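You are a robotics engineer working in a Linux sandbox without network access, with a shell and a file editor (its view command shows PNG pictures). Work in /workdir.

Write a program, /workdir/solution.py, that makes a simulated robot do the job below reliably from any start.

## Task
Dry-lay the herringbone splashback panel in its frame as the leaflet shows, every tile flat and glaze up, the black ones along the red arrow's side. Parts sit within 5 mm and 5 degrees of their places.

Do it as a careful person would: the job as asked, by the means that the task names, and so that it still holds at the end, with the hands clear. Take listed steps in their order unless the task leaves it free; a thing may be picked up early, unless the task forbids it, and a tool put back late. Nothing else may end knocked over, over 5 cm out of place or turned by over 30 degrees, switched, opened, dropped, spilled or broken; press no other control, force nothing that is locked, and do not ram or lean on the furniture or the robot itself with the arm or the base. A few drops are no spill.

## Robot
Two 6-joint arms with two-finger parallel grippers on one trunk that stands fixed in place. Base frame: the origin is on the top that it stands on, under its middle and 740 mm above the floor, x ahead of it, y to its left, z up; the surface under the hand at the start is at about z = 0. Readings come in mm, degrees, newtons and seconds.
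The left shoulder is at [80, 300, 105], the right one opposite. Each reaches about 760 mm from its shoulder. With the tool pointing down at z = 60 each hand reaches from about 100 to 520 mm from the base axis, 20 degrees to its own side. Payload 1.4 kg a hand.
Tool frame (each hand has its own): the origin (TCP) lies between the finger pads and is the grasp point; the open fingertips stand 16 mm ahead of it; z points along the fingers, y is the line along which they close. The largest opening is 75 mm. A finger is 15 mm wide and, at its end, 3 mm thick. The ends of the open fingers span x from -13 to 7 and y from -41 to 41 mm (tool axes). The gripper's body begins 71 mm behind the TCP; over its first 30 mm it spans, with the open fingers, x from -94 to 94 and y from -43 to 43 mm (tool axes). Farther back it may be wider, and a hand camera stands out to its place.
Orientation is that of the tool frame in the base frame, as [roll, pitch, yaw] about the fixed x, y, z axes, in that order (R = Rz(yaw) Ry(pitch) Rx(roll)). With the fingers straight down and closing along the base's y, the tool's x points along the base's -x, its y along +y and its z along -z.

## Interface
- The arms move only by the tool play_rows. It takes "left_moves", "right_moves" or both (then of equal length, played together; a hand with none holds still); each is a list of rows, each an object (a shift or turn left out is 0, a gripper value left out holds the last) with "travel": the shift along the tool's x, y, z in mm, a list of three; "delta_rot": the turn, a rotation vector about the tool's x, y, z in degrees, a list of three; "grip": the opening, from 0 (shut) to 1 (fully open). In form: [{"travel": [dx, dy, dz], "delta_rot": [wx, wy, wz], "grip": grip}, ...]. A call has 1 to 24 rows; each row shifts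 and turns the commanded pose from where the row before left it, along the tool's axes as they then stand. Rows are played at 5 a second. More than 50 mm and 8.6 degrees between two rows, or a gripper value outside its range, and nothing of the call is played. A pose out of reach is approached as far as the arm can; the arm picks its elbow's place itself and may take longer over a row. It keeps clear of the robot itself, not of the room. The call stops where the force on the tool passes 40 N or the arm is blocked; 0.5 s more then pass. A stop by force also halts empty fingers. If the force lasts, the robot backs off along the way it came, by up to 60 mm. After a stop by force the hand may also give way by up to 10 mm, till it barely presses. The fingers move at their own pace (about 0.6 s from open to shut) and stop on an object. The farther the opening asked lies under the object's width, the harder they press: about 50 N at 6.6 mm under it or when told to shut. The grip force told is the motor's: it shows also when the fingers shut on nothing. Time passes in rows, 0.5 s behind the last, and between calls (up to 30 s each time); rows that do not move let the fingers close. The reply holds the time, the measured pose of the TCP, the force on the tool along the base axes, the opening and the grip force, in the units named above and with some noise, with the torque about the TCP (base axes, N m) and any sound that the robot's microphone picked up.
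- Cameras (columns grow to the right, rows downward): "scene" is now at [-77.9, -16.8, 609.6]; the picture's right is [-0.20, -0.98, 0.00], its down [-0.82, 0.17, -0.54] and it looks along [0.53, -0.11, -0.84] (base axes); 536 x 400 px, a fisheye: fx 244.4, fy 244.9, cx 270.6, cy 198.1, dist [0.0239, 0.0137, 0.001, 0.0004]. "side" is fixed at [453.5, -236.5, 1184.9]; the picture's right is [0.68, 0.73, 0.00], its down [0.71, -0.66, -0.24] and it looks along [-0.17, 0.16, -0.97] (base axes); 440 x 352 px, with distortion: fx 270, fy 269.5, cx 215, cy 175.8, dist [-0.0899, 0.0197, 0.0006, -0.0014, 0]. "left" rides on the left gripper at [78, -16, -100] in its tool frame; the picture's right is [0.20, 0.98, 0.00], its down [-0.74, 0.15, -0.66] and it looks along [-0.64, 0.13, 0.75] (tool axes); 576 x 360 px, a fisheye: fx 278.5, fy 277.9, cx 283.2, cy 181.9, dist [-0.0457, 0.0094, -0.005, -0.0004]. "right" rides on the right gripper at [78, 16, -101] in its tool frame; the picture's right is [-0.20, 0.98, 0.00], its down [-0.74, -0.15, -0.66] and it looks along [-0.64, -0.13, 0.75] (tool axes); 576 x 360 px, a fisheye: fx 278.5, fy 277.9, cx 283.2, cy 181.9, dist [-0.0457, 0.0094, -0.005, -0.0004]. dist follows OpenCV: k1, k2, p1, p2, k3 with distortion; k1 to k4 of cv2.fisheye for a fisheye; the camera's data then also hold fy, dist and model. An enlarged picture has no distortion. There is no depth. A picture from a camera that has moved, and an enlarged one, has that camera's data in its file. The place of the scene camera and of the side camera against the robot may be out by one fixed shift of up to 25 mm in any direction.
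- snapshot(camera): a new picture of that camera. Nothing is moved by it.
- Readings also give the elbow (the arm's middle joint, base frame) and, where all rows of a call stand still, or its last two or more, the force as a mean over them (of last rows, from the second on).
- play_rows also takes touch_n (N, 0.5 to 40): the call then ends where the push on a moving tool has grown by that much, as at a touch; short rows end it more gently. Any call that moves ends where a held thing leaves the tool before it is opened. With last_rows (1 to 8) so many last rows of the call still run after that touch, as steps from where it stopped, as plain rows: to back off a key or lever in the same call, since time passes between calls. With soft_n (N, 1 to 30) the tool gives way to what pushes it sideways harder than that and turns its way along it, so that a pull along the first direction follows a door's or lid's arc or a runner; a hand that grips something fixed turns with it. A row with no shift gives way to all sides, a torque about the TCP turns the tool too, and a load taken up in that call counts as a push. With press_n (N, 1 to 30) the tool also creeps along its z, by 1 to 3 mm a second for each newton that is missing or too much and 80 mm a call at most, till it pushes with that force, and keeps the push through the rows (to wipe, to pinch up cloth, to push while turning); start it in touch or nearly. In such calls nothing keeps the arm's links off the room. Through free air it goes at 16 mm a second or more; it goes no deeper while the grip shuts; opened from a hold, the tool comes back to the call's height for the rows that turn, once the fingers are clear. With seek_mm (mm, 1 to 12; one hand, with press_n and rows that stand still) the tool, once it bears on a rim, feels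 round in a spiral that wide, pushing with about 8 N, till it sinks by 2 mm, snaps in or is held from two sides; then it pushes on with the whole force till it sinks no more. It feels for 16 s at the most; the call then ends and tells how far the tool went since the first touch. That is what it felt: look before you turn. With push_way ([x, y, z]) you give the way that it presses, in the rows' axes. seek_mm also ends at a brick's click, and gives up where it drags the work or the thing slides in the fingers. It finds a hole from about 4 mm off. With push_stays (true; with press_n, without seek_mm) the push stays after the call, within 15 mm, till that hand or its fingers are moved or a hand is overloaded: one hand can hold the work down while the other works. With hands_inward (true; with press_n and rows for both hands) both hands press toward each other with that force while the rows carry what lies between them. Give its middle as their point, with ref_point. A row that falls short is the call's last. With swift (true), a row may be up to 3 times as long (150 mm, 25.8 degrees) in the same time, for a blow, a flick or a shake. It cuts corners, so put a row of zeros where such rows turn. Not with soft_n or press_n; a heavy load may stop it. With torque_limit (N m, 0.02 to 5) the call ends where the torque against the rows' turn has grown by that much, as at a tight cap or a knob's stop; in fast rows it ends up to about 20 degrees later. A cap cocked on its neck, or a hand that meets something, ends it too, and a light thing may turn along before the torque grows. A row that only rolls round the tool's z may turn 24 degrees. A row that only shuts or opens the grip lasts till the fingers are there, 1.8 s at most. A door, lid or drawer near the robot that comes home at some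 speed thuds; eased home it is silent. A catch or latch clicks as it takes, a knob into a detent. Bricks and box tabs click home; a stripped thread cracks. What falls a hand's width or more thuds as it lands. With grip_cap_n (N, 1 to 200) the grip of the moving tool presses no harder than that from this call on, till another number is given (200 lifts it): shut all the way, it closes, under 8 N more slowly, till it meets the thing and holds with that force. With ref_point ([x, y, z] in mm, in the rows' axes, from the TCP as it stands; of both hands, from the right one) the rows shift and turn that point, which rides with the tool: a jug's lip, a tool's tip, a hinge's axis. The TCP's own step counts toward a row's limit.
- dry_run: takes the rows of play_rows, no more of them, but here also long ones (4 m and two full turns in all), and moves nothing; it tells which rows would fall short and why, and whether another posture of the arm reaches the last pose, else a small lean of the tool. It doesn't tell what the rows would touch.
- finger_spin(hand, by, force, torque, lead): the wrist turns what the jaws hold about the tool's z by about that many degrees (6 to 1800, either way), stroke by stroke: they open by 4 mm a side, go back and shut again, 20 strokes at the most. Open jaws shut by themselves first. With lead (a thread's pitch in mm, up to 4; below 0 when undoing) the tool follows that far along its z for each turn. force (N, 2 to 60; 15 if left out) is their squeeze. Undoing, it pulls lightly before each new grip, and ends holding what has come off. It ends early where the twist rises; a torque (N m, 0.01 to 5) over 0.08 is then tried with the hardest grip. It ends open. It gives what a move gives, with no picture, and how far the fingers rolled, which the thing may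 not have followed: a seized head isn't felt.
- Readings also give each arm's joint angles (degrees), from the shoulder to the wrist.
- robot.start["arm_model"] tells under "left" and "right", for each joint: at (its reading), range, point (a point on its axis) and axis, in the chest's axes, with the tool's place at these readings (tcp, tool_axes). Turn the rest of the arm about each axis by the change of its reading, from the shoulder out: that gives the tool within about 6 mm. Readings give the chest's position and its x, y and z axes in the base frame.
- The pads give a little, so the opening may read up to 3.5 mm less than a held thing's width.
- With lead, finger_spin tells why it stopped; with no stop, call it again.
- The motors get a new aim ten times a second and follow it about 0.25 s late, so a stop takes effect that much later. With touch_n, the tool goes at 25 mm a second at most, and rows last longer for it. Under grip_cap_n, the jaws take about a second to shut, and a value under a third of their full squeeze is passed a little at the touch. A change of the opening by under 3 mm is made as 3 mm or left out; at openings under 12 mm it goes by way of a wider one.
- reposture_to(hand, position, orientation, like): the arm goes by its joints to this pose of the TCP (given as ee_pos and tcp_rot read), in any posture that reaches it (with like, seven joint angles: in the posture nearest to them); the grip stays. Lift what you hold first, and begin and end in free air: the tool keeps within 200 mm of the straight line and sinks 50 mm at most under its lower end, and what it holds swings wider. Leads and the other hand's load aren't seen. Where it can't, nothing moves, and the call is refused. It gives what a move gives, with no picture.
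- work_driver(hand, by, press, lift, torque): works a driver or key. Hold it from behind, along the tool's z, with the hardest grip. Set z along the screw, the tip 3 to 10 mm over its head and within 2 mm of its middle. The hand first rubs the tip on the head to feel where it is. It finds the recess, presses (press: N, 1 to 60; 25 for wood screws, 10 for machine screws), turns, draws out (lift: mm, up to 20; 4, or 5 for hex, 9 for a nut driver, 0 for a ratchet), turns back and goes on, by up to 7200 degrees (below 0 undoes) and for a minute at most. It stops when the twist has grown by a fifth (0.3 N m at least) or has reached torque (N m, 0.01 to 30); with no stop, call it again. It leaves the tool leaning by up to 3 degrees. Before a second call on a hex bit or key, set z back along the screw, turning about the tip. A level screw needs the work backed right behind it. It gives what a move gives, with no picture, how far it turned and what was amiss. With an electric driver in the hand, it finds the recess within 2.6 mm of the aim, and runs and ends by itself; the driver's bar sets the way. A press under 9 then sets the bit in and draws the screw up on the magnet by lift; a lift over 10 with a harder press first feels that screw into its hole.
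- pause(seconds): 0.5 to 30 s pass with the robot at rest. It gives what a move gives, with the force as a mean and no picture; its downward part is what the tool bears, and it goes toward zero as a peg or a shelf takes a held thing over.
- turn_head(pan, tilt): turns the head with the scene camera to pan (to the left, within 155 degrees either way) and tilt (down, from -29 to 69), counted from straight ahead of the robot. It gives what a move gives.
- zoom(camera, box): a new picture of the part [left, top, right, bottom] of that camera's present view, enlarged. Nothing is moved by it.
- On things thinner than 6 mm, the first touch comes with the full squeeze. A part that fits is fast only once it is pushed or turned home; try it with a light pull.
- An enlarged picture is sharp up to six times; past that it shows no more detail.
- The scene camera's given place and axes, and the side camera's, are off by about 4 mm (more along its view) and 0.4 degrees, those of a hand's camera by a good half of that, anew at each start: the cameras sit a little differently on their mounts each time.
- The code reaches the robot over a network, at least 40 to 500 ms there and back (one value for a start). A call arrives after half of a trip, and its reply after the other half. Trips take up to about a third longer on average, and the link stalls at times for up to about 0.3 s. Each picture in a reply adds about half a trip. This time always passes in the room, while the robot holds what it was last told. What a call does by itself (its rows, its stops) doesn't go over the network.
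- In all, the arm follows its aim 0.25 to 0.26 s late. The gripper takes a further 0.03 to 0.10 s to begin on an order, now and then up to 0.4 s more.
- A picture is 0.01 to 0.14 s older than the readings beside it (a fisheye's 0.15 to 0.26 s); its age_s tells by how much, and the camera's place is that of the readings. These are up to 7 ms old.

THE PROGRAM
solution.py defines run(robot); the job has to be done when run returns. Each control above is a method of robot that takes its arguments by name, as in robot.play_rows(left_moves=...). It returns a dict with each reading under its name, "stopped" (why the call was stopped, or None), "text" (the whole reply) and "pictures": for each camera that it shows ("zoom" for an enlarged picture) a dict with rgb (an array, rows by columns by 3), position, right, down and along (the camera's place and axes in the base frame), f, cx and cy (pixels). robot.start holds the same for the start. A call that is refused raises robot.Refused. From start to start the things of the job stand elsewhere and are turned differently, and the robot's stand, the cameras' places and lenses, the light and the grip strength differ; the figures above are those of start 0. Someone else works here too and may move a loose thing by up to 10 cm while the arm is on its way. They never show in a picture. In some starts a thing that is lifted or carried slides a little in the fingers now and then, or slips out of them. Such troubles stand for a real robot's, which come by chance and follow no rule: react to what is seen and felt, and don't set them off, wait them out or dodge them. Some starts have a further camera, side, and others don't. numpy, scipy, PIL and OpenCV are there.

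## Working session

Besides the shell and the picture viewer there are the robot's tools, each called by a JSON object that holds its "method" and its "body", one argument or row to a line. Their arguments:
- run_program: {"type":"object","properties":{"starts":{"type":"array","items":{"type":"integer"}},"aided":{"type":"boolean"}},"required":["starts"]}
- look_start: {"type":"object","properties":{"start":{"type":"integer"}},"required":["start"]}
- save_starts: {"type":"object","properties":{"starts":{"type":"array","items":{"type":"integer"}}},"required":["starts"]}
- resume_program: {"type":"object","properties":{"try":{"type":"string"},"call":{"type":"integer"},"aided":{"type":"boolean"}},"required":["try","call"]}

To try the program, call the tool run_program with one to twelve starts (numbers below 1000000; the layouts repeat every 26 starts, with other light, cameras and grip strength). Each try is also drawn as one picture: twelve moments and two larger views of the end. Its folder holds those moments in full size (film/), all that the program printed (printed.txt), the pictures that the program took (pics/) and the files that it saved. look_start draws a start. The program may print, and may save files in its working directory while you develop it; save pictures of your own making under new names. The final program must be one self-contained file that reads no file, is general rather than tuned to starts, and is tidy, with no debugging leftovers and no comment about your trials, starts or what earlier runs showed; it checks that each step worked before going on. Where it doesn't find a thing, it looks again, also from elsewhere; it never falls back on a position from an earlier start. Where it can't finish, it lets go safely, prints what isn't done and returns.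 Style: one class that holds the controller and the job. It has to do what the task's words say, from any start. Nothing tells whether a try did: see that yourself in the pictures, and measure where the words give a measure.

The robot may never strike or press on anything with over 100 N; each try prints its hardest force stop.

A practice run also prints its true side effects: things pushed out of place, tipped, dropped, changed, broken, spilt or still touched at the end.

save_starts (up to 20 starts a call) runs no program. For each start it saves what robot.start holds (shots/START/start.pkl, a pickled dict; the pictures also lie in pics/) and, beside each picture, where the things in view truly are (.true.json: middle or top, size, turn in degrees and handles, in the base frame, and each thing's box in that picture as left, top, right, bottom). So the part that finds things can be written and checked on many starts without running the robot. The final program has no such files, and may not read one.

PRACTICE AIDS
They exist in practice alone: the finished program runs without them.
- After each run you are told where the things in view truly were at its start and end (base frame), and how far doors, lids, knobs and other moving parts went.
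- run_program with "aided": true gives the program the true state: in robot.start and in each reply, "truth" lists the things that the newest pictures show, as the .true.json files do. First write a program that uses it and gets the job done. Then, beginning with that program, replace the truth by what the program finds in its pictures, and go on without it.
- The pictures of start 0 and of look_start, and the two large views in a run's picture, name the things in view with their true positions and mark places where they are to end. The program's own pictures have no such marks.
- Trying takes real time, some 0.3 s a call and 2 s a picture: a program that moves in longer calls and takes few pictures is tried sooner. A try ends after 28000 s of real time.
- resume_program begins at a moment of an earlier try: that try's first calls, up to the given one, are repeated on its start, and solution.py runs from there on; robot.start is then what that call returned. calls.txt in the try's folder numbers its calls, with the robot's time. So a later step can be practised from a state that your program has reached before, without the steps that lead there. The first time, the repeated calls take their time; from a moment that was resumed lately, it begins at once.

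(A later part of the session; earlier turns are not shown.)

{"method": "run_program", "body": {
  "starts": [24,6,34,36,15,17,19,21,42,27,29,50],
  "aided": true
}}

```text
start 24: the program ran to its end; ended at 1934 s after 1105 calls; force stops 0; side effects: none; picture: runs/034_start24/film.png
truly, at the start (base frame, mm): black pencil tile middle [442.0, 102.0, 8.0], turned 71.0 degrees; black pencil tile middle [87.0, -150.0, 8.0], turned 20.0 degrees; black pencil tile middle [657.0, 628.0, 8.0], turned -75.0 degrees; square blue tile middle [330.0, -161.0, 6.0], turned -152.0 degrees; white tile middle [190.0, 28.0, 6.0], turned 19.0 degrees; white tile middle [255.0, -77.0, 6.0], turned 16.0 degrees; square blue tile middle [355.0, 4.0, 6.0], turned 56.0 degrees; green tile middle [606.0, 416.0, 6.0], turned -55.0 degrees; green tile middle [556.0, 195.0, 6.0], turned -142.0 degrees; green tile middle [465.0, 726.0, 6.0], turned -44.0 degrees; green tile middle [524.0, 524.0, 6.0], turned -31.0 degrees; white tile middle [-125.0, 38.0, 6.0], turned 147.0 degrees; white tile middle [200.0, -217.0, 6.0], turned 127.0 degrees; white tile middle [44.0, 121.0, 6.0], turned -35.0 degrees; square blue tile middle [746.0, 375.0, 6.0], turned -107.0 degrees; square blue tile middle [618.0, 280.0, 6.0], turned -129.0 degrees
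truly, at the end (base frame, mm): black pencil tile middle [480.0, 233.0, 17.0], turned 45.0 degrees; black pencil tile middle [407.0, 160.0, 17.0], turned 45.0 degrees; black pencil tile middle [334.0, 87.0, 17.0], turned 45.0 degrees; square blue tile middle [400.0, 204.0, 15.0], turned -45.0 degrees; white tile middle [418.0, 332.0, 15.0], turned 135.0 degrees; white tile middle [418.0, 259.0, 15.0], turned -45.0 degrees; square blue tile middle [473.0, 277.0, 15.0], turned 135.0 degrees; green tile middle [344.0, 369.0, 15.0], turned -136.0 degrees; green tile middle [345.0, 222.0, 15.0], turned -135.0 degrees; green tile middle [198.0, 222.0, 15.0], turned 45.0 degrees; green tile middle [344.0, 295.0, 15.0], turned 45.0 degrees; white tile middle [271.0, 113.0, 15.0], turned 135.0 degrees; white tile middle [272.0, 186.0, 15.0], turned 135.0 degrees; white tile middle [271.0, 259.0, 15.0], turned -45.0 degrees; square blue tile middle [216.0, 167.0, 15.0], turned 135.0 degrees; square blue tile middle [289.0, 314.0, 15.0], turned 135.0 degrees
The blue tile in the fingers is hard to see.
The panel is laid.
calls 1105 time 1933.8 real 1646 done 17 {'no free way for the left arm': 5, 'no free way for the right arm': 3, 'the left arm did not get where it was sent': 1, 'the right arm did not get where it was sent': 1}

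start 6: the program ran to its end; ended at 1274 s after 894 calls; force stops 0; side effects: none; picture: runs/034_start6/film.png
truly, at the start (base frame, mm): black pencil tile middle [500.0, -308.0, 8.0], turned -52.0 degrees; black pencil tile middle [276.0, -653.0, 8.0], turned -3.0 degrees; black pencil tile middle [422.0, 110.0, 8.0], turned -90.0 degrees; square blue tile middle [514.0, -718.0, 6.0], turned -55.0 degrees; white tile middle [370.0, -569.0, 6.0], turned -10.0 degrees; white tile middle [450.0, -480.0, 6.0], turned 7.0 degrees; square blue tile middle [523.0, -611.0, 6.0], turned -61.0 degrees; green tile middle [337.0, 122.0, 6.0], turned -22.0 degrees; green tile middle [452.0, -19.0, 6.0], turned 18.0 degrees; green tile middle [138.0, 94.0, 6.0], turned 168.0 degrees; green tile middle [235.0, 268.0, 6.0], turned 178.0 degrees; white tile middle [169.0, -691.0, 6.0], turned 84.0 degrees; white tile middle [102.0, -490.0, 6.0], turned 156.0 degrees; white tile middle [237.0, -502.0, 6.0], turned -14.0 degrees; square blue tile middle [569.0, 74.0, 6.0], turned 141.0 degrees; square blue tile middle [389.0, 274.0, 6.0], turned -28.0 degrees
truly, at the end (base frame, mm): black pencil tile middle [425.0, -146.0, 17.0], turned 90.0 degrees; black pencil tile middle [425.0, -353.0, 17.0], turned 90.0 degrees; black pencil tile middle [425.0, -249.0, 17.0], turned 90.0 degrees; square blue tile middle [233.0, -224.0, 15.0], turned 90.0 degrees; white tile middle [311.0, -120.0, 15.0], turned 0.0 degrees; white tile middle [259.0, -275.0, 15.0], turned 0.0 degrees; square blue tile middle [388.0, -120.0, 15.0], turned 0.0 degrees; green tile middle [285.0, -198.0, 15.0], turned -90.0 degrees; green tile middle [337.0, -250.0, 15.0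], turned 90.0 degrees; green tile middle [388.0, -301.0, 15.0], turned 90.0 degrees; green tile middle [232.0, -146.0, 15.0], turned -90.0 degrees; white tile middle [362.0, -171.0, 15.0], turned 180.0 degrees; white tile middle [311.0, -328.0, 15.0], turned -180.0 degrees; white tile middle [362.0, -379.0, 15.0], turned 0.0 degrees; square blue tile middle [285.0, -380.0, 15.0], turned 90.0 degrees; square blue tile middle [388.0, -223.0, 15.0], turned -180.0 degrees
The panel is laid.
calls 894 time 1273.4 real 1206 done 17 {'the tile slipped out of the fingers': 2, 'the fingers did not get down beside the green ': 1, 'the blue tile is not where it was': 1}

start 34: the program ran to its end; ended at 902 s after 787 calls; force stops 0; side effects: none; picture: runs/034_start34/film.png
truly, at the start (base frame, mm): black pencil tile middle [474.0, -304.0, 8.0], turned 88.0 degrees; black pencil tile middle [445.0, -618.0, 8.0], turned -82.0 degrees; black pencil tile middle [350.0, 226.0, 8.0], turned -146.0 degrees; square blue tile middle [502.0, -421.0, 6.0], turned -105.0 degrees; white tile middle [354.0, -581.0, 6.0], turned 4.0 degrees; white tile middle [367.0, -457.0, 6.0], turned 3.0 degrees; square blue tile middle [622.0, -461.0, 6.0], turned 99.0 degrees; green tile middle [487.0, 241.0, 6.0], turned -31.0 degrees; green tile middle [464.0, 23.0, 6.0], turned -2.0 degrees; green tile middle [115.0, 143.0, 6.0], turned -159.0 degrees; green tile middle [130.0, -106.0, 6.0], turned -90.0 degrees; white tile middle [365.0, -724.0, 6.0], turned -67.0 degrees; white tile middle [94.0, -645.0, 6.0], turned 107.0 degrees; white tile middle [112.0, -508.0, 6.0], turned -139.0 degrees; square blue tile middle [486.0, 100.0, 6.0], turned -164.0 degrees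; square blue tile middle [267.0, -27.0, 6.0], turned 82.0 degrees
truly, at the end (base frame, mm): black pencil tile middle [425.0, -353.0, 17.0], turned -90.0 degrees; black pencil tile middle [425.0, -145.0, 17.0], turned 90.0 degrees; black pencil tile middle [425.0, -249.0, 17.0], turned -90.0 degrees; square blue tile middle [388.0, -224.0, 15.0], turned 0.0 degrees; white tile middle [362.0, -172.0, 15.0], turned 0.0 degrees; white tile middle [258.0, -276.0, 15.0], turned 0.0 degrees; square blue tile middle [284.0, -379.0, 15.0], turned -90.0 degrees; green tile middle [233.0, -353.0, 15.0], turned 90.0 degrees; green tile middle [232.0, -146.0, 15.0], turned -90.0 degrees; green tile middle [337.0, -250.0, 15.0], turned -90.0 degrees; green tile middle [388.0, -301.0, 15.0], turned -90.0 degrees; white tile middle [311.0, -327.0, 15.0], turned 0.0 degrees; white tile middle [362.0, -379.0, 15.0], turned -180.0 degrees; white tile middle [310.0, -120.0, 15.0], turned 0.0 degrees; square blue tile middle [233.0, -223.0, 15.0], turned 90.0 degrees; square blue tile middle [388.0, -120.0, 15.0], turned 90.0 degrees
The panel is laid.
calls 787 time 902.3 real 958 done 17 {'the green tile is not where it was': 1}

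start 36: the program ran to its end; ended at 1552 s after 1210 calls; force stops 0; side effects: none; picture: runs/034_start36/film.png
truly, at the start (base frame, mm): black pencil tile middle [480.0, -162.0, 8.0], turned 90.0 degrees; black pencil tile middle [239.0, -460.0, 8.0], turned -167.0 degrees; black pencil tile middle [497.0, 51.0, 8.0], turned -122.0 degrees; square blue tile middle [507.0, -630.0, 6.0], turned -125.0 degrees; white tile middle [382.0, -481.0, 6.0], turned -26.0 degrees; white tile middle [128.0, -754.0, 6.0], turned -57.0 degrees; square blue tile middle [504.0, -271.0, 6.0], turned 69.0 degrees; green tile middle [377.0, 57.0, 6.0], turned 1.0 degrees; green tile middle [362.0, -24.0, 6.0], turned 2.0 degrees; green tile middle [257.0, 211.0, 6.0], turned -143.0 degrees; green tile middle [189.0, 61.0, 6.0], turned 2.0 degrees; white tile middle [301.0, -726.0, 6.0], turned 88.0 degrees; white tile middle [86.0, -498.0, 6.0], turned -37.0 degrees; white tile middle [550.0, -520.0, 6.0], turned 29.0 degrees; square blue tile middle [425.0, 239.0, 6.0], turned 156.0 degrees; square blue tile middle [584.0, 157.0, 6.0], turned 142.0 degrees
truly, at the end (base frame, mm): black pencil tile middle [425.0, -145.0, 17.0], turned -90.0 degrees; black pencil tile middle [424.0, -250.0, 17.0], turned -90.0 degrees; black pencil tile middle [424.0, -355.0, 17.0], turned -90.0 degrees; square blue tile middle [233.0, -223.0, 15.0], turned 0.0 degrees; white tile middle [311.0, -120.0, 15.0], turned 0.0 degrees; white tile middle [362.0, -172.0, 15.0], turned 0.0 degrees; square blue tile middle [388.0, -120.0, 15.0], turned 180.0 degrees; green tile middle [233.0, -146.0, 15.0], turned -90.0 degrees; green tile middle [388.0, -301.0, 15.0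], turned -90.0 degrees; green tile middle [233.0, -352.0, 15.0], turned -90.0 degrees; green tile middle [284.0, -197.0, 15.0], turned 90.0 degrees; white tile middle [258.0, -275.0, 15.0], turned 180.0 degrees; white tile middle [362.0, -379.0, 15.0], turned 0.0 degrees; white tile middle [310.0, -328.0, 15.0], turned 0.0 degrees; square blue tile middle [387.0, -224.0, 15.0], turned -90.0 degrees; square blue tile middle [284.0, -380.0, 15.0], turned -90.0 degrees
The panel is laid.
calls 1210 time 1551.4 real 1545 done 17 {'the black tile is not where it was': 3, 'the black tile does not go into its place': 2, 'the fingers did not close on the black tile': 1, 'no black tile is within reach': 1}

start 15: the program ran to its end; ended at 1663 s after 1447 calls; force stops 0; side effects: none; picture: runs/034_start15/film.png
truly, at the start (base frame, mm): black pencil tile middle [514.0, -187.0, 8.0], turned 95.0 degrees; black pencil tile middle [273.0, -728.0, 8.0], turned -125.0 degrees; black pencil tile middle [437.0, 158.0, 8.0], turned -17.0 degrees; square blue tile middle [542.0, -503.0, 6.0], turned -13.0 degrees; white tile middle [426.0, -586.0, 6.0], turned -53.0 degrees; white tile middle [277.0, -495.0, 6.0], turned 15.0 degrees; square blue tile middle [494.0, -295.0, 6.0], turned -6.0 degrees; green tile middle [374.0, 84.0, 6.0], turned -4.0 degrees; green tile middle [332.0, -40.0, 6.0], turned -3.0 degrees; green tile middle [408.0, 247.0, 6.0], turned -169.0 degrees; green tile middle [235.0, 155.0, 6.0], turned -117.0 degrees; white tile middle [165.0, -630.0, 6.0], turned 114.0 degrees; white tile middle [143.0, -489.0, 6.0], turned -71.0 degrees; white tile middle [410.0, -744.0, 6.0], turned -104.0 degrees; square blue tile middle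 [590.0, 141.0, 6.0], turned -55.0 degrees; square blue tile middle [506.0, -34.0, 6.0], turned 76.0 degrees
truly, at the end (base frame, mm): black pencil tile middle [424.0, -148.0, 17.0], turned 91.0 degrees; black pencil tile middle [425.0, -355.0, 17.0], turned -90.0 degrees; black pencil tile middle [425.0, -251.0, 17.0], turned 90.0 degrees; square blue tile middle [388.0, -224.0, 15.0], turned 90.0 degrees; white tile middle [311.0, -327.0, 15.0], turned 0.0 degrees; white tile middle [259.0, -274.0, 15.0], turned 0.0 degrees; square blue tile middle [387.0, -120.0, 15.0], turned -90.0 degrees; green tile middle [284.0, -197.0, 15.0], turned 90.0 degrees; green tile middle [233.0, -352.0, 15.0], turned 90.0 degrees; green tile middle [232.0, -145.0, 15.0], turned 90.0 degrees; green tile middle [337.0, -250.0, 15.0], turned -90.0 degrees; white tile middle [361.0, -172.0, 15.0], turned -180.0 degrees; white tile middle [309.0, -119.0, 15.0], turned 0.0 degrees; white tile middle [362.0, -380.0, 15.0], turned 0.0 degrees; square blue tile middle [285.0, -380.0, 15.0], turned 90.0 degrees; square blue tile middle [232.0, -223.0, 15.0], turned 0.0 degrees
The panel is laid.
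calls 1447 time 1663.0 real 1766 done 17 {'the green tile does not go into its place': 4, 'the white tile is not where it was': 2, 'the blue tile does not go into its place': 1}

start 17: the program ran to its end; ended at 968 s after 872 calls; force stops 0; side effects: none; picture: runs/034_start17/film.png
truly, at the start (base frame, mm): black pencil tile middle [485.0, 246.0, 8.0], turned -78.0 degrees; black pencil tile middle [376.0, -163.0, 8.0], turned 93.0 degrees; black pencil tile middle [376.0, 629.0, 8.0], turned 175.0 degrees; square blue tile middle [580.0, -48.0, 6.0], turned 137.0 degrees; white tile middle [386.0, -60.0, 6.0], turned -8.0 degrees; white tile middle [400.0, 22.0, 6.0], turned -5.0 degrees; square blue tile middle [454.0, -194.0, 6.0], turned -53.0 degrees; green tile middle [293.0, 770.0, 6.0], turned 135.0 degrees; green tile middle [371.0, 503.0, 6.0], turned -2.0 degrees; green tile middle [78.0, 641.0, 6.0], turned -51.0 degrees; green tile middle [216.0, 587.0, 6.0], turned -1.0 degrees; white tile middle [190.0, -171.0, 6.0], turned -168.0 degrees; white tile middle [222.0, -65.0, 6.0], turned -9.0 degrees; white tile middle [162.0, 46.0, 6.0], turned -11.0 degrees; square blue tile middle [492.0, 552.0, 6.0], turned -6.0 degrees; square blue tile middle [586.0, 631.0, 6.0], turned 137.0 degrees
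truly, at the end (base frame, mm): black pencil tile middle [425.0, 355.0, 17.0], turned 90.0 degrees; black pencil tile middle [425.0, 251.0, 17.0], turned -90.0 degrees; black pencil tile middle [425.0, 148.0, 17.0], turned 90.0 degrees; square blue tile middle [232.0, 275.0, 15.0], turned -90.0 degrees; white tile middle [362.0, 120.0, 15.0], turned 0.0 degrees; white tile middle [362.0, 329.0, 15.0], turned 0.0 degrees; square blue tile middle [388.0, 277.0, 15.0], turned 90.0 degrees; green tile middle [233.0, 355.0, 15.0], turned -90.0 degrees; green tile middle [388.0, 199.0, 15.0], turned -90.0 degrees; green tile middle [285.0, 302.0, 15.0], turned -90.0 degrees; green tile middle [337.0, 251.0, 15.0], turned 90.0 degrees; white tile middle [311.0, 173.0, 15.0], turned -180.0 degrees; white tile middle [259.0, 224.0, 15.0], turned 0.0 degrees; white tile middle [311.0, 380.0, 15.0], turned 0.0 degrees; square blue tile middle [388.0, 380.0, 15.0], turned -90.0 degrees; square blue tile middle [586.0, 631.0, 6.0], turned 137.0 degrees
Not done: black tile (column 3, row 1), blue tile (column 3, row 5), blue tile (column 6, row 4), green tile (column 5, row 5)
calls 872 time 968.5 real 1001 done 13 {'the fingers did not close on the blue tile': 1, 'no blue tile is within reach': 1}

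start 19: the program ran to its end; ended at 1077 s after 769 calls; force stops 0; side effects: none; picture: runs/034_start19/film.png
truly, at the start (base frame, mm): black pencil tile middle [497.0, 65.0, 8.0], turned -115.0 degrees; black pencil tile middle [316.0, -531.0, 8.0], turned 62.0 degrees; black pencil tile middle [130.0, 385.0, 8.0], turned 80.0 degrees; square blue tile middle [524.0, -382.0, 6.0], turned -116.0 degrees; white tile middle [308.0, -279.0, 6.0], turned -17.0 degrees; white tile middle [540.0, -487.0, 6.0], turned 161.0 degrees; square blue tile middle [514.0, -297.0, 6.0], turned -153.0 degrees; green tile middle [531.0, 314.0, 6.0], turned -60.0 degrees; green tile middle [369.0, 226.0, 6.0], turned 98.0 degrees; green tile middle [281.0, 388.0, 6.0], turned 50.0 degrees; green tile middle [255.0, 267.0, 6.0], turned -2.0 degrees; white tile middle [209.0, -490.0, 6.0], turned -41.0 degrees; white tile middle [203.0, -369.0, 6.0], turned -2.0 degrees; white tile middle [114.0, -65.0, 6.0], turned -93.0 degrees; square blue tile middle [416.0, 390.0, 6.0], turned -164.0 degrees; square blue tile middle [474.0, 189.0, 6.0], turned -75.0 degrees
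truly, at the end (base frame, mm): black pencil tile middle [425.0, 54.0, 17.0], turned -90.0 degrees; black pencil tile middle [425.0, -153.0, 17.0], turned -90.0 degrees; black pencil tile middle [425.0, -49.0, 17.0], turned -90.0 degrees; square blue tile middle [285.0, -179.0, 15.0], turned 90.0 degrees; white tile middle [362.0, 28.0, 15.0], turned 0.0 degrees; white tile middle [362.0, -179.0, 15.0], turned 180.0 degrees; square blue tile middle [388.0, -24.0, 15.0], turned -90.0 degrees; green tile middle [233.0, -153.0, 15.0], turned -90.0 degrees; green tile middle [336.0, -50.0, 15.0], turned 90.0 degrees; green tile middle [233.0, 54.0, 15.0], turned -90.0 degrees; green tile middle [285.0, 2.0, 15.0], turned -90.0 degrees; white tile middle [258.0, -75.0, 15.0], turned 0.0 degrees; white tile middle [311.0, -127.0, 15.0], turned 0.0 degrees; white tile middle [311.0, 80.0, 15.0], turned 0.0 degrees; square blue tile middle [233.0, -24.0, 15.0], turned 90.0 degrees; square blue tile middle [388.0, 80.0, 15.0], turned 0.0 degrees
The panel is laid.
calls 769 time 1077.3 real 1045 done 17 {'the black tile is not where it was': 1}

start 21: the program ran to its end; ended at 865 s after 748 calls; force stops 0; side effects: none; picture: runs/034_start21/film.png
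truly, at the start (base frame, mm): black pencil tile middle [507.0, -355.0, 8.0], turned 44.0 degrees; black pencil tile middle [360.0, -580.0, 8.0], turned 1.0 degrees; black pencil tile middle [187.0, 268.0, 8.0], turned -144.0 degrees; square blue tile middle [523.0, -502.0, 6.0], turned -83.0 degrees; white tile middle [513.0, -620.0, 6.0], turned -27.0 degrees; white tile middle [363.0, -464.0, 6.0], turned -11.0 degrees; square blue tile middle [287.0, -679.0, 6.0], turned -115.0 degrees; green tile middle [353.0, 84.0, 6.0], turned -4.0 degrees; green tile middle [365.0, -28.0, 6.0], turned -9.0 degrees; green tile middle [163.0, 144.0, 6.0], turned 173.0 degrees; green tile middle [473.0, 173.0, 6.0], turned 69.0 degrees; white tile middle [161.0, -674.0, 6.0], turned -167.0 degrees; white tile middle [220.0, -577.0, 6.0], turned 18.0 degrees; white tile middle [210.0, -490.0, 6.0], turned 0.0 degrees; square blue tile middle [489.0, -15.0, 6.0], turned -116.0 degrees; square blue tile middle [308.0, 189.0, 6.0], turned 120.0 degrees
truly, at the end (base frame, mm): black pencil tile middle [425.0, -145.0, 17.0], turned 90.0 degrees; black pencil tile middle [425.0, -355.0, 17.0], turned 90.0 degrees; black pencil tile middle [425.0, -249.0, 17.0], turned 90.0 degrees; square blue tile middle [233.0, -224.0, 15.0], turned -90.0 degrees; white tile middle [362.0, -378.0, 15.0], turned 0.0 degrees; white tile middle [311.0, -327.0, 15.0], turned 0.0 degrees; square blue tile middle [388.0, -120.0, 15.0], turned 0.0 degrees; green tile middle [232.0, -146.0, 15.0], turned 90.0 degrees; green tile middle [388.0, -301.0, 15.0], turned 90.0 degrees; green tile middle [285.0, -198.0, 15.0], turned 90.0 degrees; green tile middle [232.0, -354.0, 15.0], turned -90.0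 degrees; white tile middle [258.0, -276.0, 15.0], turned 0.0 degrees; white tile middle [362.0, -171.0, 15.0], turned 0.0 degrees; white tile middle [311.0, -119.0, 15.0], turned 0.0 degrees; square blue tile middle [388.0, -223.0, 15.0], turned 90.0 degrees; square blue tile middle [284.0, -380.0, 15.0], turned 180.0 degrees
The panel is laid.
calls 748 time 864.8 real 896 done 17 {'the tile slipped out of the fingers': 2}

start 42: the program ran to its end; ended at 1240 s after 851 calls; force stops 0; side effects: none; picture: runs/034_start42/film.png
truly, at the start (base frame, mm): black pencil tile middle [433.0, 38.0, 8.0], turned -137.0 degrees; black pencil tile middle [292.0, -50.0, 8.0], turned 43.0 degrees; black pencil tile middle [455.0, 718.0, 8.0], turned 75.0 degrees; square blue tile middle [189.0, -3.0, 6.0], turned -163.0 degrees; white tile middle [573.0, -37.0, 6.0], turned 79.0 degrees; white tile middle [291.0, 54.0, 6.0], turned -6.0 degrees; square blue tile middle [444.0, 142.0, 6.0], turned 80.0 degrees; green tile middle [328.0, 548.0, 6.0], turned 154.0 degrees; green tile middle [122.0, 699.0, 6.0], turned 84.0 degrees; green tile middle [358.0, 683.0, 6.0], turned 10.0 degrees; green tile middle [329.0, 817.0, 6.0], turned 147.0 degrees; white tile middle [63.0, -134.0, 6.0], turned 41.0 degrees; white tile middle [268.0, -196.0, 6.0], turned 123.0 degrees; white tile middle [1.0, 153.0, 6.0], turned -8.0 degrees; square blue tile middle [530.0, 621.0, 6.0], turned -106.0 degrees; square blue tile middle [464.0, 467.0, 6.0], turned 29.0 degrees
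truly, at the end (base frame, mm): black pencil tile middle [375.0, 404.0, 17.0], turned -90.0 degrees; black pencil tile middle [374.0, 301.0, 17.0], turned 90.0 degrees; black pencil tile middle [375.0, 197.0, 17.0], turned -90.0 degrees; square blue tile middle [338.0, 328.0, 15.0], turned -180.0 degrees; white tile middle [312.0, 172.0, 15.0], turned -180.0 degrees; white tile middle [261.0, 431.0, 15.0], turned 0.0 degrees; square blue tile middle [183.0, 326.0, 15.0], turned -89.0 degrees; green tile middle [182.0, 404.0, 15.0], turned -90.0 degrees; green tile middle [287.0, 302.0, 15.0], turned 90.0 degrees; green tile middle [235.0, 353.0, 15.0], turned 90.0 degrees; green tile middle [183.0, 197.0, 15.0], turned -90.0 degrees; white tile middle [208.0, 275.0, 15.0], turned -179.0 degrees; white tile middle [260.0, 223.0, 15.0], turned -179.0 degrees; white tile middle [312.0, 379.0, 15.0], turned 0.0 degrees; square blue tile middle [235.0, 171.0, 15.0], turned -90.0 degrees; square blue tile middle [338.0, 431.0, 15.0], turned -90.0 degrees
The panel is laid.
calls 851 time 1240.2 real 1216 done 17 {}

start 27: the program ran to its end; ended at 782 s after 647 calls; force stops 0; side effects: none; picture: runs/034_start27/film.png
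truly, at the start (base frame, mm): black pencil tile middle [453.0, 307.0, 8.0], turned -89.0 degrees; black pencil tile middle [75.0, -143.0, 8.0], turned -162.0 degrees; black pencil tile middle [407.0, 651.0, 8.0], turned 20.0 degrees; square blue tile middle [557.0, 21.0, 6.0], turned -106.0 degrees; white tile middle [520.0, -130.0, 6.0], turned -39.0 degrees; white tile middle [338.0, 83.0, 6.0], turned -6.0 degrees; square blue tile middle [73.0, 124.0, 6.0], turned -165.0 degrees; green tile middle [351.0, 798.0, 6.0], turned 143.0 degrees; green tile middle [344.0, 532.0, 6.0], turned -99.0 degrees; green tile middle [34.0, 668.0, 6.0], turned -39.0 degrees; green tile middle [222.0, 622.0, 6.0], turned 16.0 degrees; white tile middle [373.0, -201.0, 6.0], turned 94.0 degrees; white tile middle [301.0, -57.0, 6.0], turned 160.0 degrees; white tile middle [156.0, -20.0, 6.0], turned -125.0 degrees; square blue tile middle [521.0, 595.0, 6.0], turned -25.0 degrees; square blue tile middle [447.0, 426.0, 6.0], turned -174.0 degrees
truly, at the end (base frame, mm): black pencil tile middle [375.0, 405.0, 17.0], turned -90.0 degrees; black pencil tile middle [375.0, 301.0, 17.0], turned -90.0 degrees; black pencil tile middle [375.0, 196.0, 17.0], turned -90.0 degrees; square blue tile middle [557.0, 21.0, 6.0], turned -106.0 degrees; white tile middle [312.0, 171.0, 15.0], turned 0.0 degrees; white tile middle [312.0, 379.0, 15.0], turned 0.0 degrees; square blue tile middle [337.0, 327.0, 15.0], turned -180.0 degrees; green tile middle [183.0, 404.0, 15.0], turned 90.0 degrees; green tile middle [338.0, 249.0, 15.0], turned 90.0 degrees; green tile middle [234.0, 352.0, 15.0], turned -90.0 degrees; green tile middle [286.0, 301.0, 15.0], turned -90.0 degrees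; white tile middle [208.0, 274.0, 15.0], turned 1.0 degrees; white tile middle [260.0, 223.0, 15.0], turned -180.0 degrees; white tile middle [261.0, 431.0, 15.0], turned 0.0 degrees; square blue tile middle [400.0, 515.0, 6.0], turned 29.0 degrees; square blue tile middle [338.0, 430.0, 15.0], turned 90.0 degrees
Not done: blue tile (column 3, row 5), blue tile (column 6, row 4), green tile (column 5, row 5)
calls 647 time 782.1 real 801 done 14 {'the spot for the tile is taken': 14, 'the tile slipped out of the fingers': 4, 'no free way for the left arm': 1}

start 29: the program ran to its end; ended at 806 s after 705 calls; force stops 0; side effects: none; picture: runs/034_start29/film.png
truly, at the start (base frame, mm): black pencil tile middle [541.0, -231.0, 8.0], turned -84.0 degrees; black pencil tile middle [581.0, -556.0, 8.0], turned 73.0 degrees; black pencil tile middle [397.0, 187.0, 8.0], turned -16.0 degrees; square blue tile middle [533.0, -335.0, 6.0], turned -7.0 degrees; white tile middle [464.0, -573.0, 6.0], turned -3.0 degrees; white tile middle [376.0, -491.0, 6.0], turned 177.0 degrees; square blue tile middle [354.0, -703.0, 6.0], turned 107.0 degrees; green tile middle [368.0, 80.0, 6.0], turned 154.0 degrees; green tile middle [379.0, -17.0, 6.0], turned 3.0 degrees; green tile middle [167.0, 211.0, 6.0], turned 41.0 degrees; green tile middle [236.0, 81.0, 6.0], turned -105.0 degrees; white tile middle [78.0, -541.0, 6.0], turned 24.0 degrees; white tile middle [228.0, -668.0, 6.0], turned 59.0 degrees; white tile middle [220.0, -522.0, 6.0], turned 21.0 degrees; square blue tile middle [603.0, 82.0, 6.0], turned 71.0 degrees; square blue tile middle [518.0, -89.0, 6.0], turned -30.0 degrees
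truly, at the end (base frame, mm): black pencil tile middle [425.0, -146.0, 17.0], turned -90.0 degrees; black pencil tile middle [425.0, -354.0, 17.0], turned 90.0 degrees; black pencil tile middle [425.0, -250.0, 17.0], turned 90.0 degrees; square blue tile middle [388.0, -223.0, 15.0], turned 90.0 degrees; white tile middle [362.0, -171.0, 15.0], turned 0.0 degrees; white tile middle [311.0, -120.0, 15.0], turned 180.0 degrees; square blue tile middle [233.0, -224.0, 15.0], turned 0.0 degrees; green tile middle [233.0, -146.0, 15.0], turned 90.0 degrees; green tile middle [388.0, -300.0, 15.0], turned 90.0 degrees; green tile middle [231.0, -354.0, 15.0], turned -89.0 degrees; green tile middle [285.0, -197.0, 15.0], turned -90.0 degrees; white tile middle [362.0, -379.0, 15.0], turned -180.0 degrees; white tile middle [259.0, -276.0, 15.0], turned -180.0 degrees; white tile middle [311.0, -327.0, 15.0], turned 0.0 degrees; square blue tile middle [285.0, -379.0, 15.0], turned -179.0 degrees; square blue tile middle [388.0, -120.0, 15.0], turned -90.0 degrees
The panel is laid.
calls 705 time 805.9 real 858 done 17 {'the tile slipped out of the fingers': 1, 'the white tile is not where it was': 1}

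start 50: the program ran to its end; ended at 1537 s after 950 calls; force stops 0; side effects: none; picture: runs/034_start50/film.png
truly, at the start (base frame, mm): black pencil tile middle [442.0, 102.0, 8.0], turned 71.0 degrees; black pencil tile middle [87.0, -150.0, 8.0], turned 20.0 degrees; black pencil tile middle [657.0, 628.0, 8.0], turned -75.0 degrees; square blue tile middle [330.0, -161.0, 6.0], turned -152.0 degrees; white tile middle [190.0, 28.0, 6.0], turned 19.0 degrees; white tile middle [255.0, -77.0, 6.0], turned 16.0 degrees; square blue tile middle [355.0, 4.0, 6.0], turned 56.0 degrees; green tile middle [606.0, 416.0, 6.0], turned -55.0 degrees; green tile middle [556.0, 195.0, 6.0], turned -142.0 degrees; green tile middle [465.0, 726.0, 6.0], turned -44.0 degrees; green tile middle [524.0, 524.0, 6.0], turned -31.0 degrees; white tile middle [-125.0, 38.0, 6.0], turned 147.0 degrees; white tile middle [200.0, -217.0, 6.0], turned 127.0 degrees; white tile middle [44.0, 121.0, 6.0], turned -35.0 degrees; square blue tile middle [746.0, 375.0, 6.0], turned -107.0 degrees; square blue tile middle [618.0, 280.0, 6.0], turned -129.0 degrees
truly, at the end (base frame, mm): black pencil tile middle [480.0, 233.0, 17.0], turned 45.0 degrees; black pencil tile middle [407.0, 160.0, 17.0], turned 45.0 degrees; black pencil tile middle [333.0, 87.0, 17.0], turned -135.0 degrees; square blue tile middle [399.0, 204.0, 15.0], turned -45.0 degrees; white tile middle [418.0, 332.0, 15.0], turned -45.0 degrees; white tile middle [417.0, 259.0, 15.0], turned -45.0 degrees; square blue tile middle [472.0, 277.0, 15.0], turned 135.0 degrees; green tile middle [345.0, 369.0, 15.0], turned -135.0 degrees; green tile middle [344.0, 222.0, 15.0], turned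 -135.0 degrees; green tile middle [197.0, 224.0, 15.0], turned -134.0 degrees; green tile middle [345.0, 296.0, 15.0], turned 45.0 degrees; white tile middle [271.0, 113.0, 15.0], turned 135.0 degrees; white tile middle [271.0, 185.0, 15.0], turned 135.0 degrees; white tile middle [272.0, 260.0, 15.0], turned -45.0 degrees; square blue tile middle [215.0, 166.0, 15.0], turned -135.0 degrees; square blue tile middle [290.0, 314.0, 15.0], turned -135.0 degrees
The panel is laid.
calls 950 time 1537.0 real 1340 done 17 {'the tile slipped out of the fingers': 1, 'no free way for the right arm': 1, 'no free way for the left arm': 1}
```

```bash
cd /workdir && ls && wc -l src/*.py
```

```text
ba.py
body.pkl
build.sh
core.py
core_new.py
core_old.py
dbg.py
dev.py
dev_survey.py
dryR.pkl
e1.py
e2.py
e3.py
e4.py
e5.py
e6.py
e7.py
ed.py
fits.pkl
kin.py
lg.sh
log.txt
m1.py
m2.py
meas.py
montage.py
moves.txt
off.py
pics
reach.py
replay.py
runs
shots
simplan.py
solution.py
src
src_ctx3
start0
t1.py
t10.py
t11.py
t12.py
t13.py
t14.py
t15.py
t16.py
t17.py
t18.py
t19.py
t2.pkl
t2.py
t20.py
t21.py
t22.py
t23.py
t24.py
t25.py
t26.py
t27.py
t28.py
t29.py
t3.py
t30.py
t31.py
t32.py
t33.py
t34.py
t35.py
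t36.py
t4.py
t5.py
t6.py
t7.py
t8.py
t9.py
tile.py
util.py
vis.py
x1.py
x2.py
x3.py
x4.py
x5.py
   210 src/a_head.py
   250 src/b_motion.py
   329 src/c_vision.py
   358 src/d_map.py
   202 src/e_plan.py
   401 src/f_job.py
  1750 total
```

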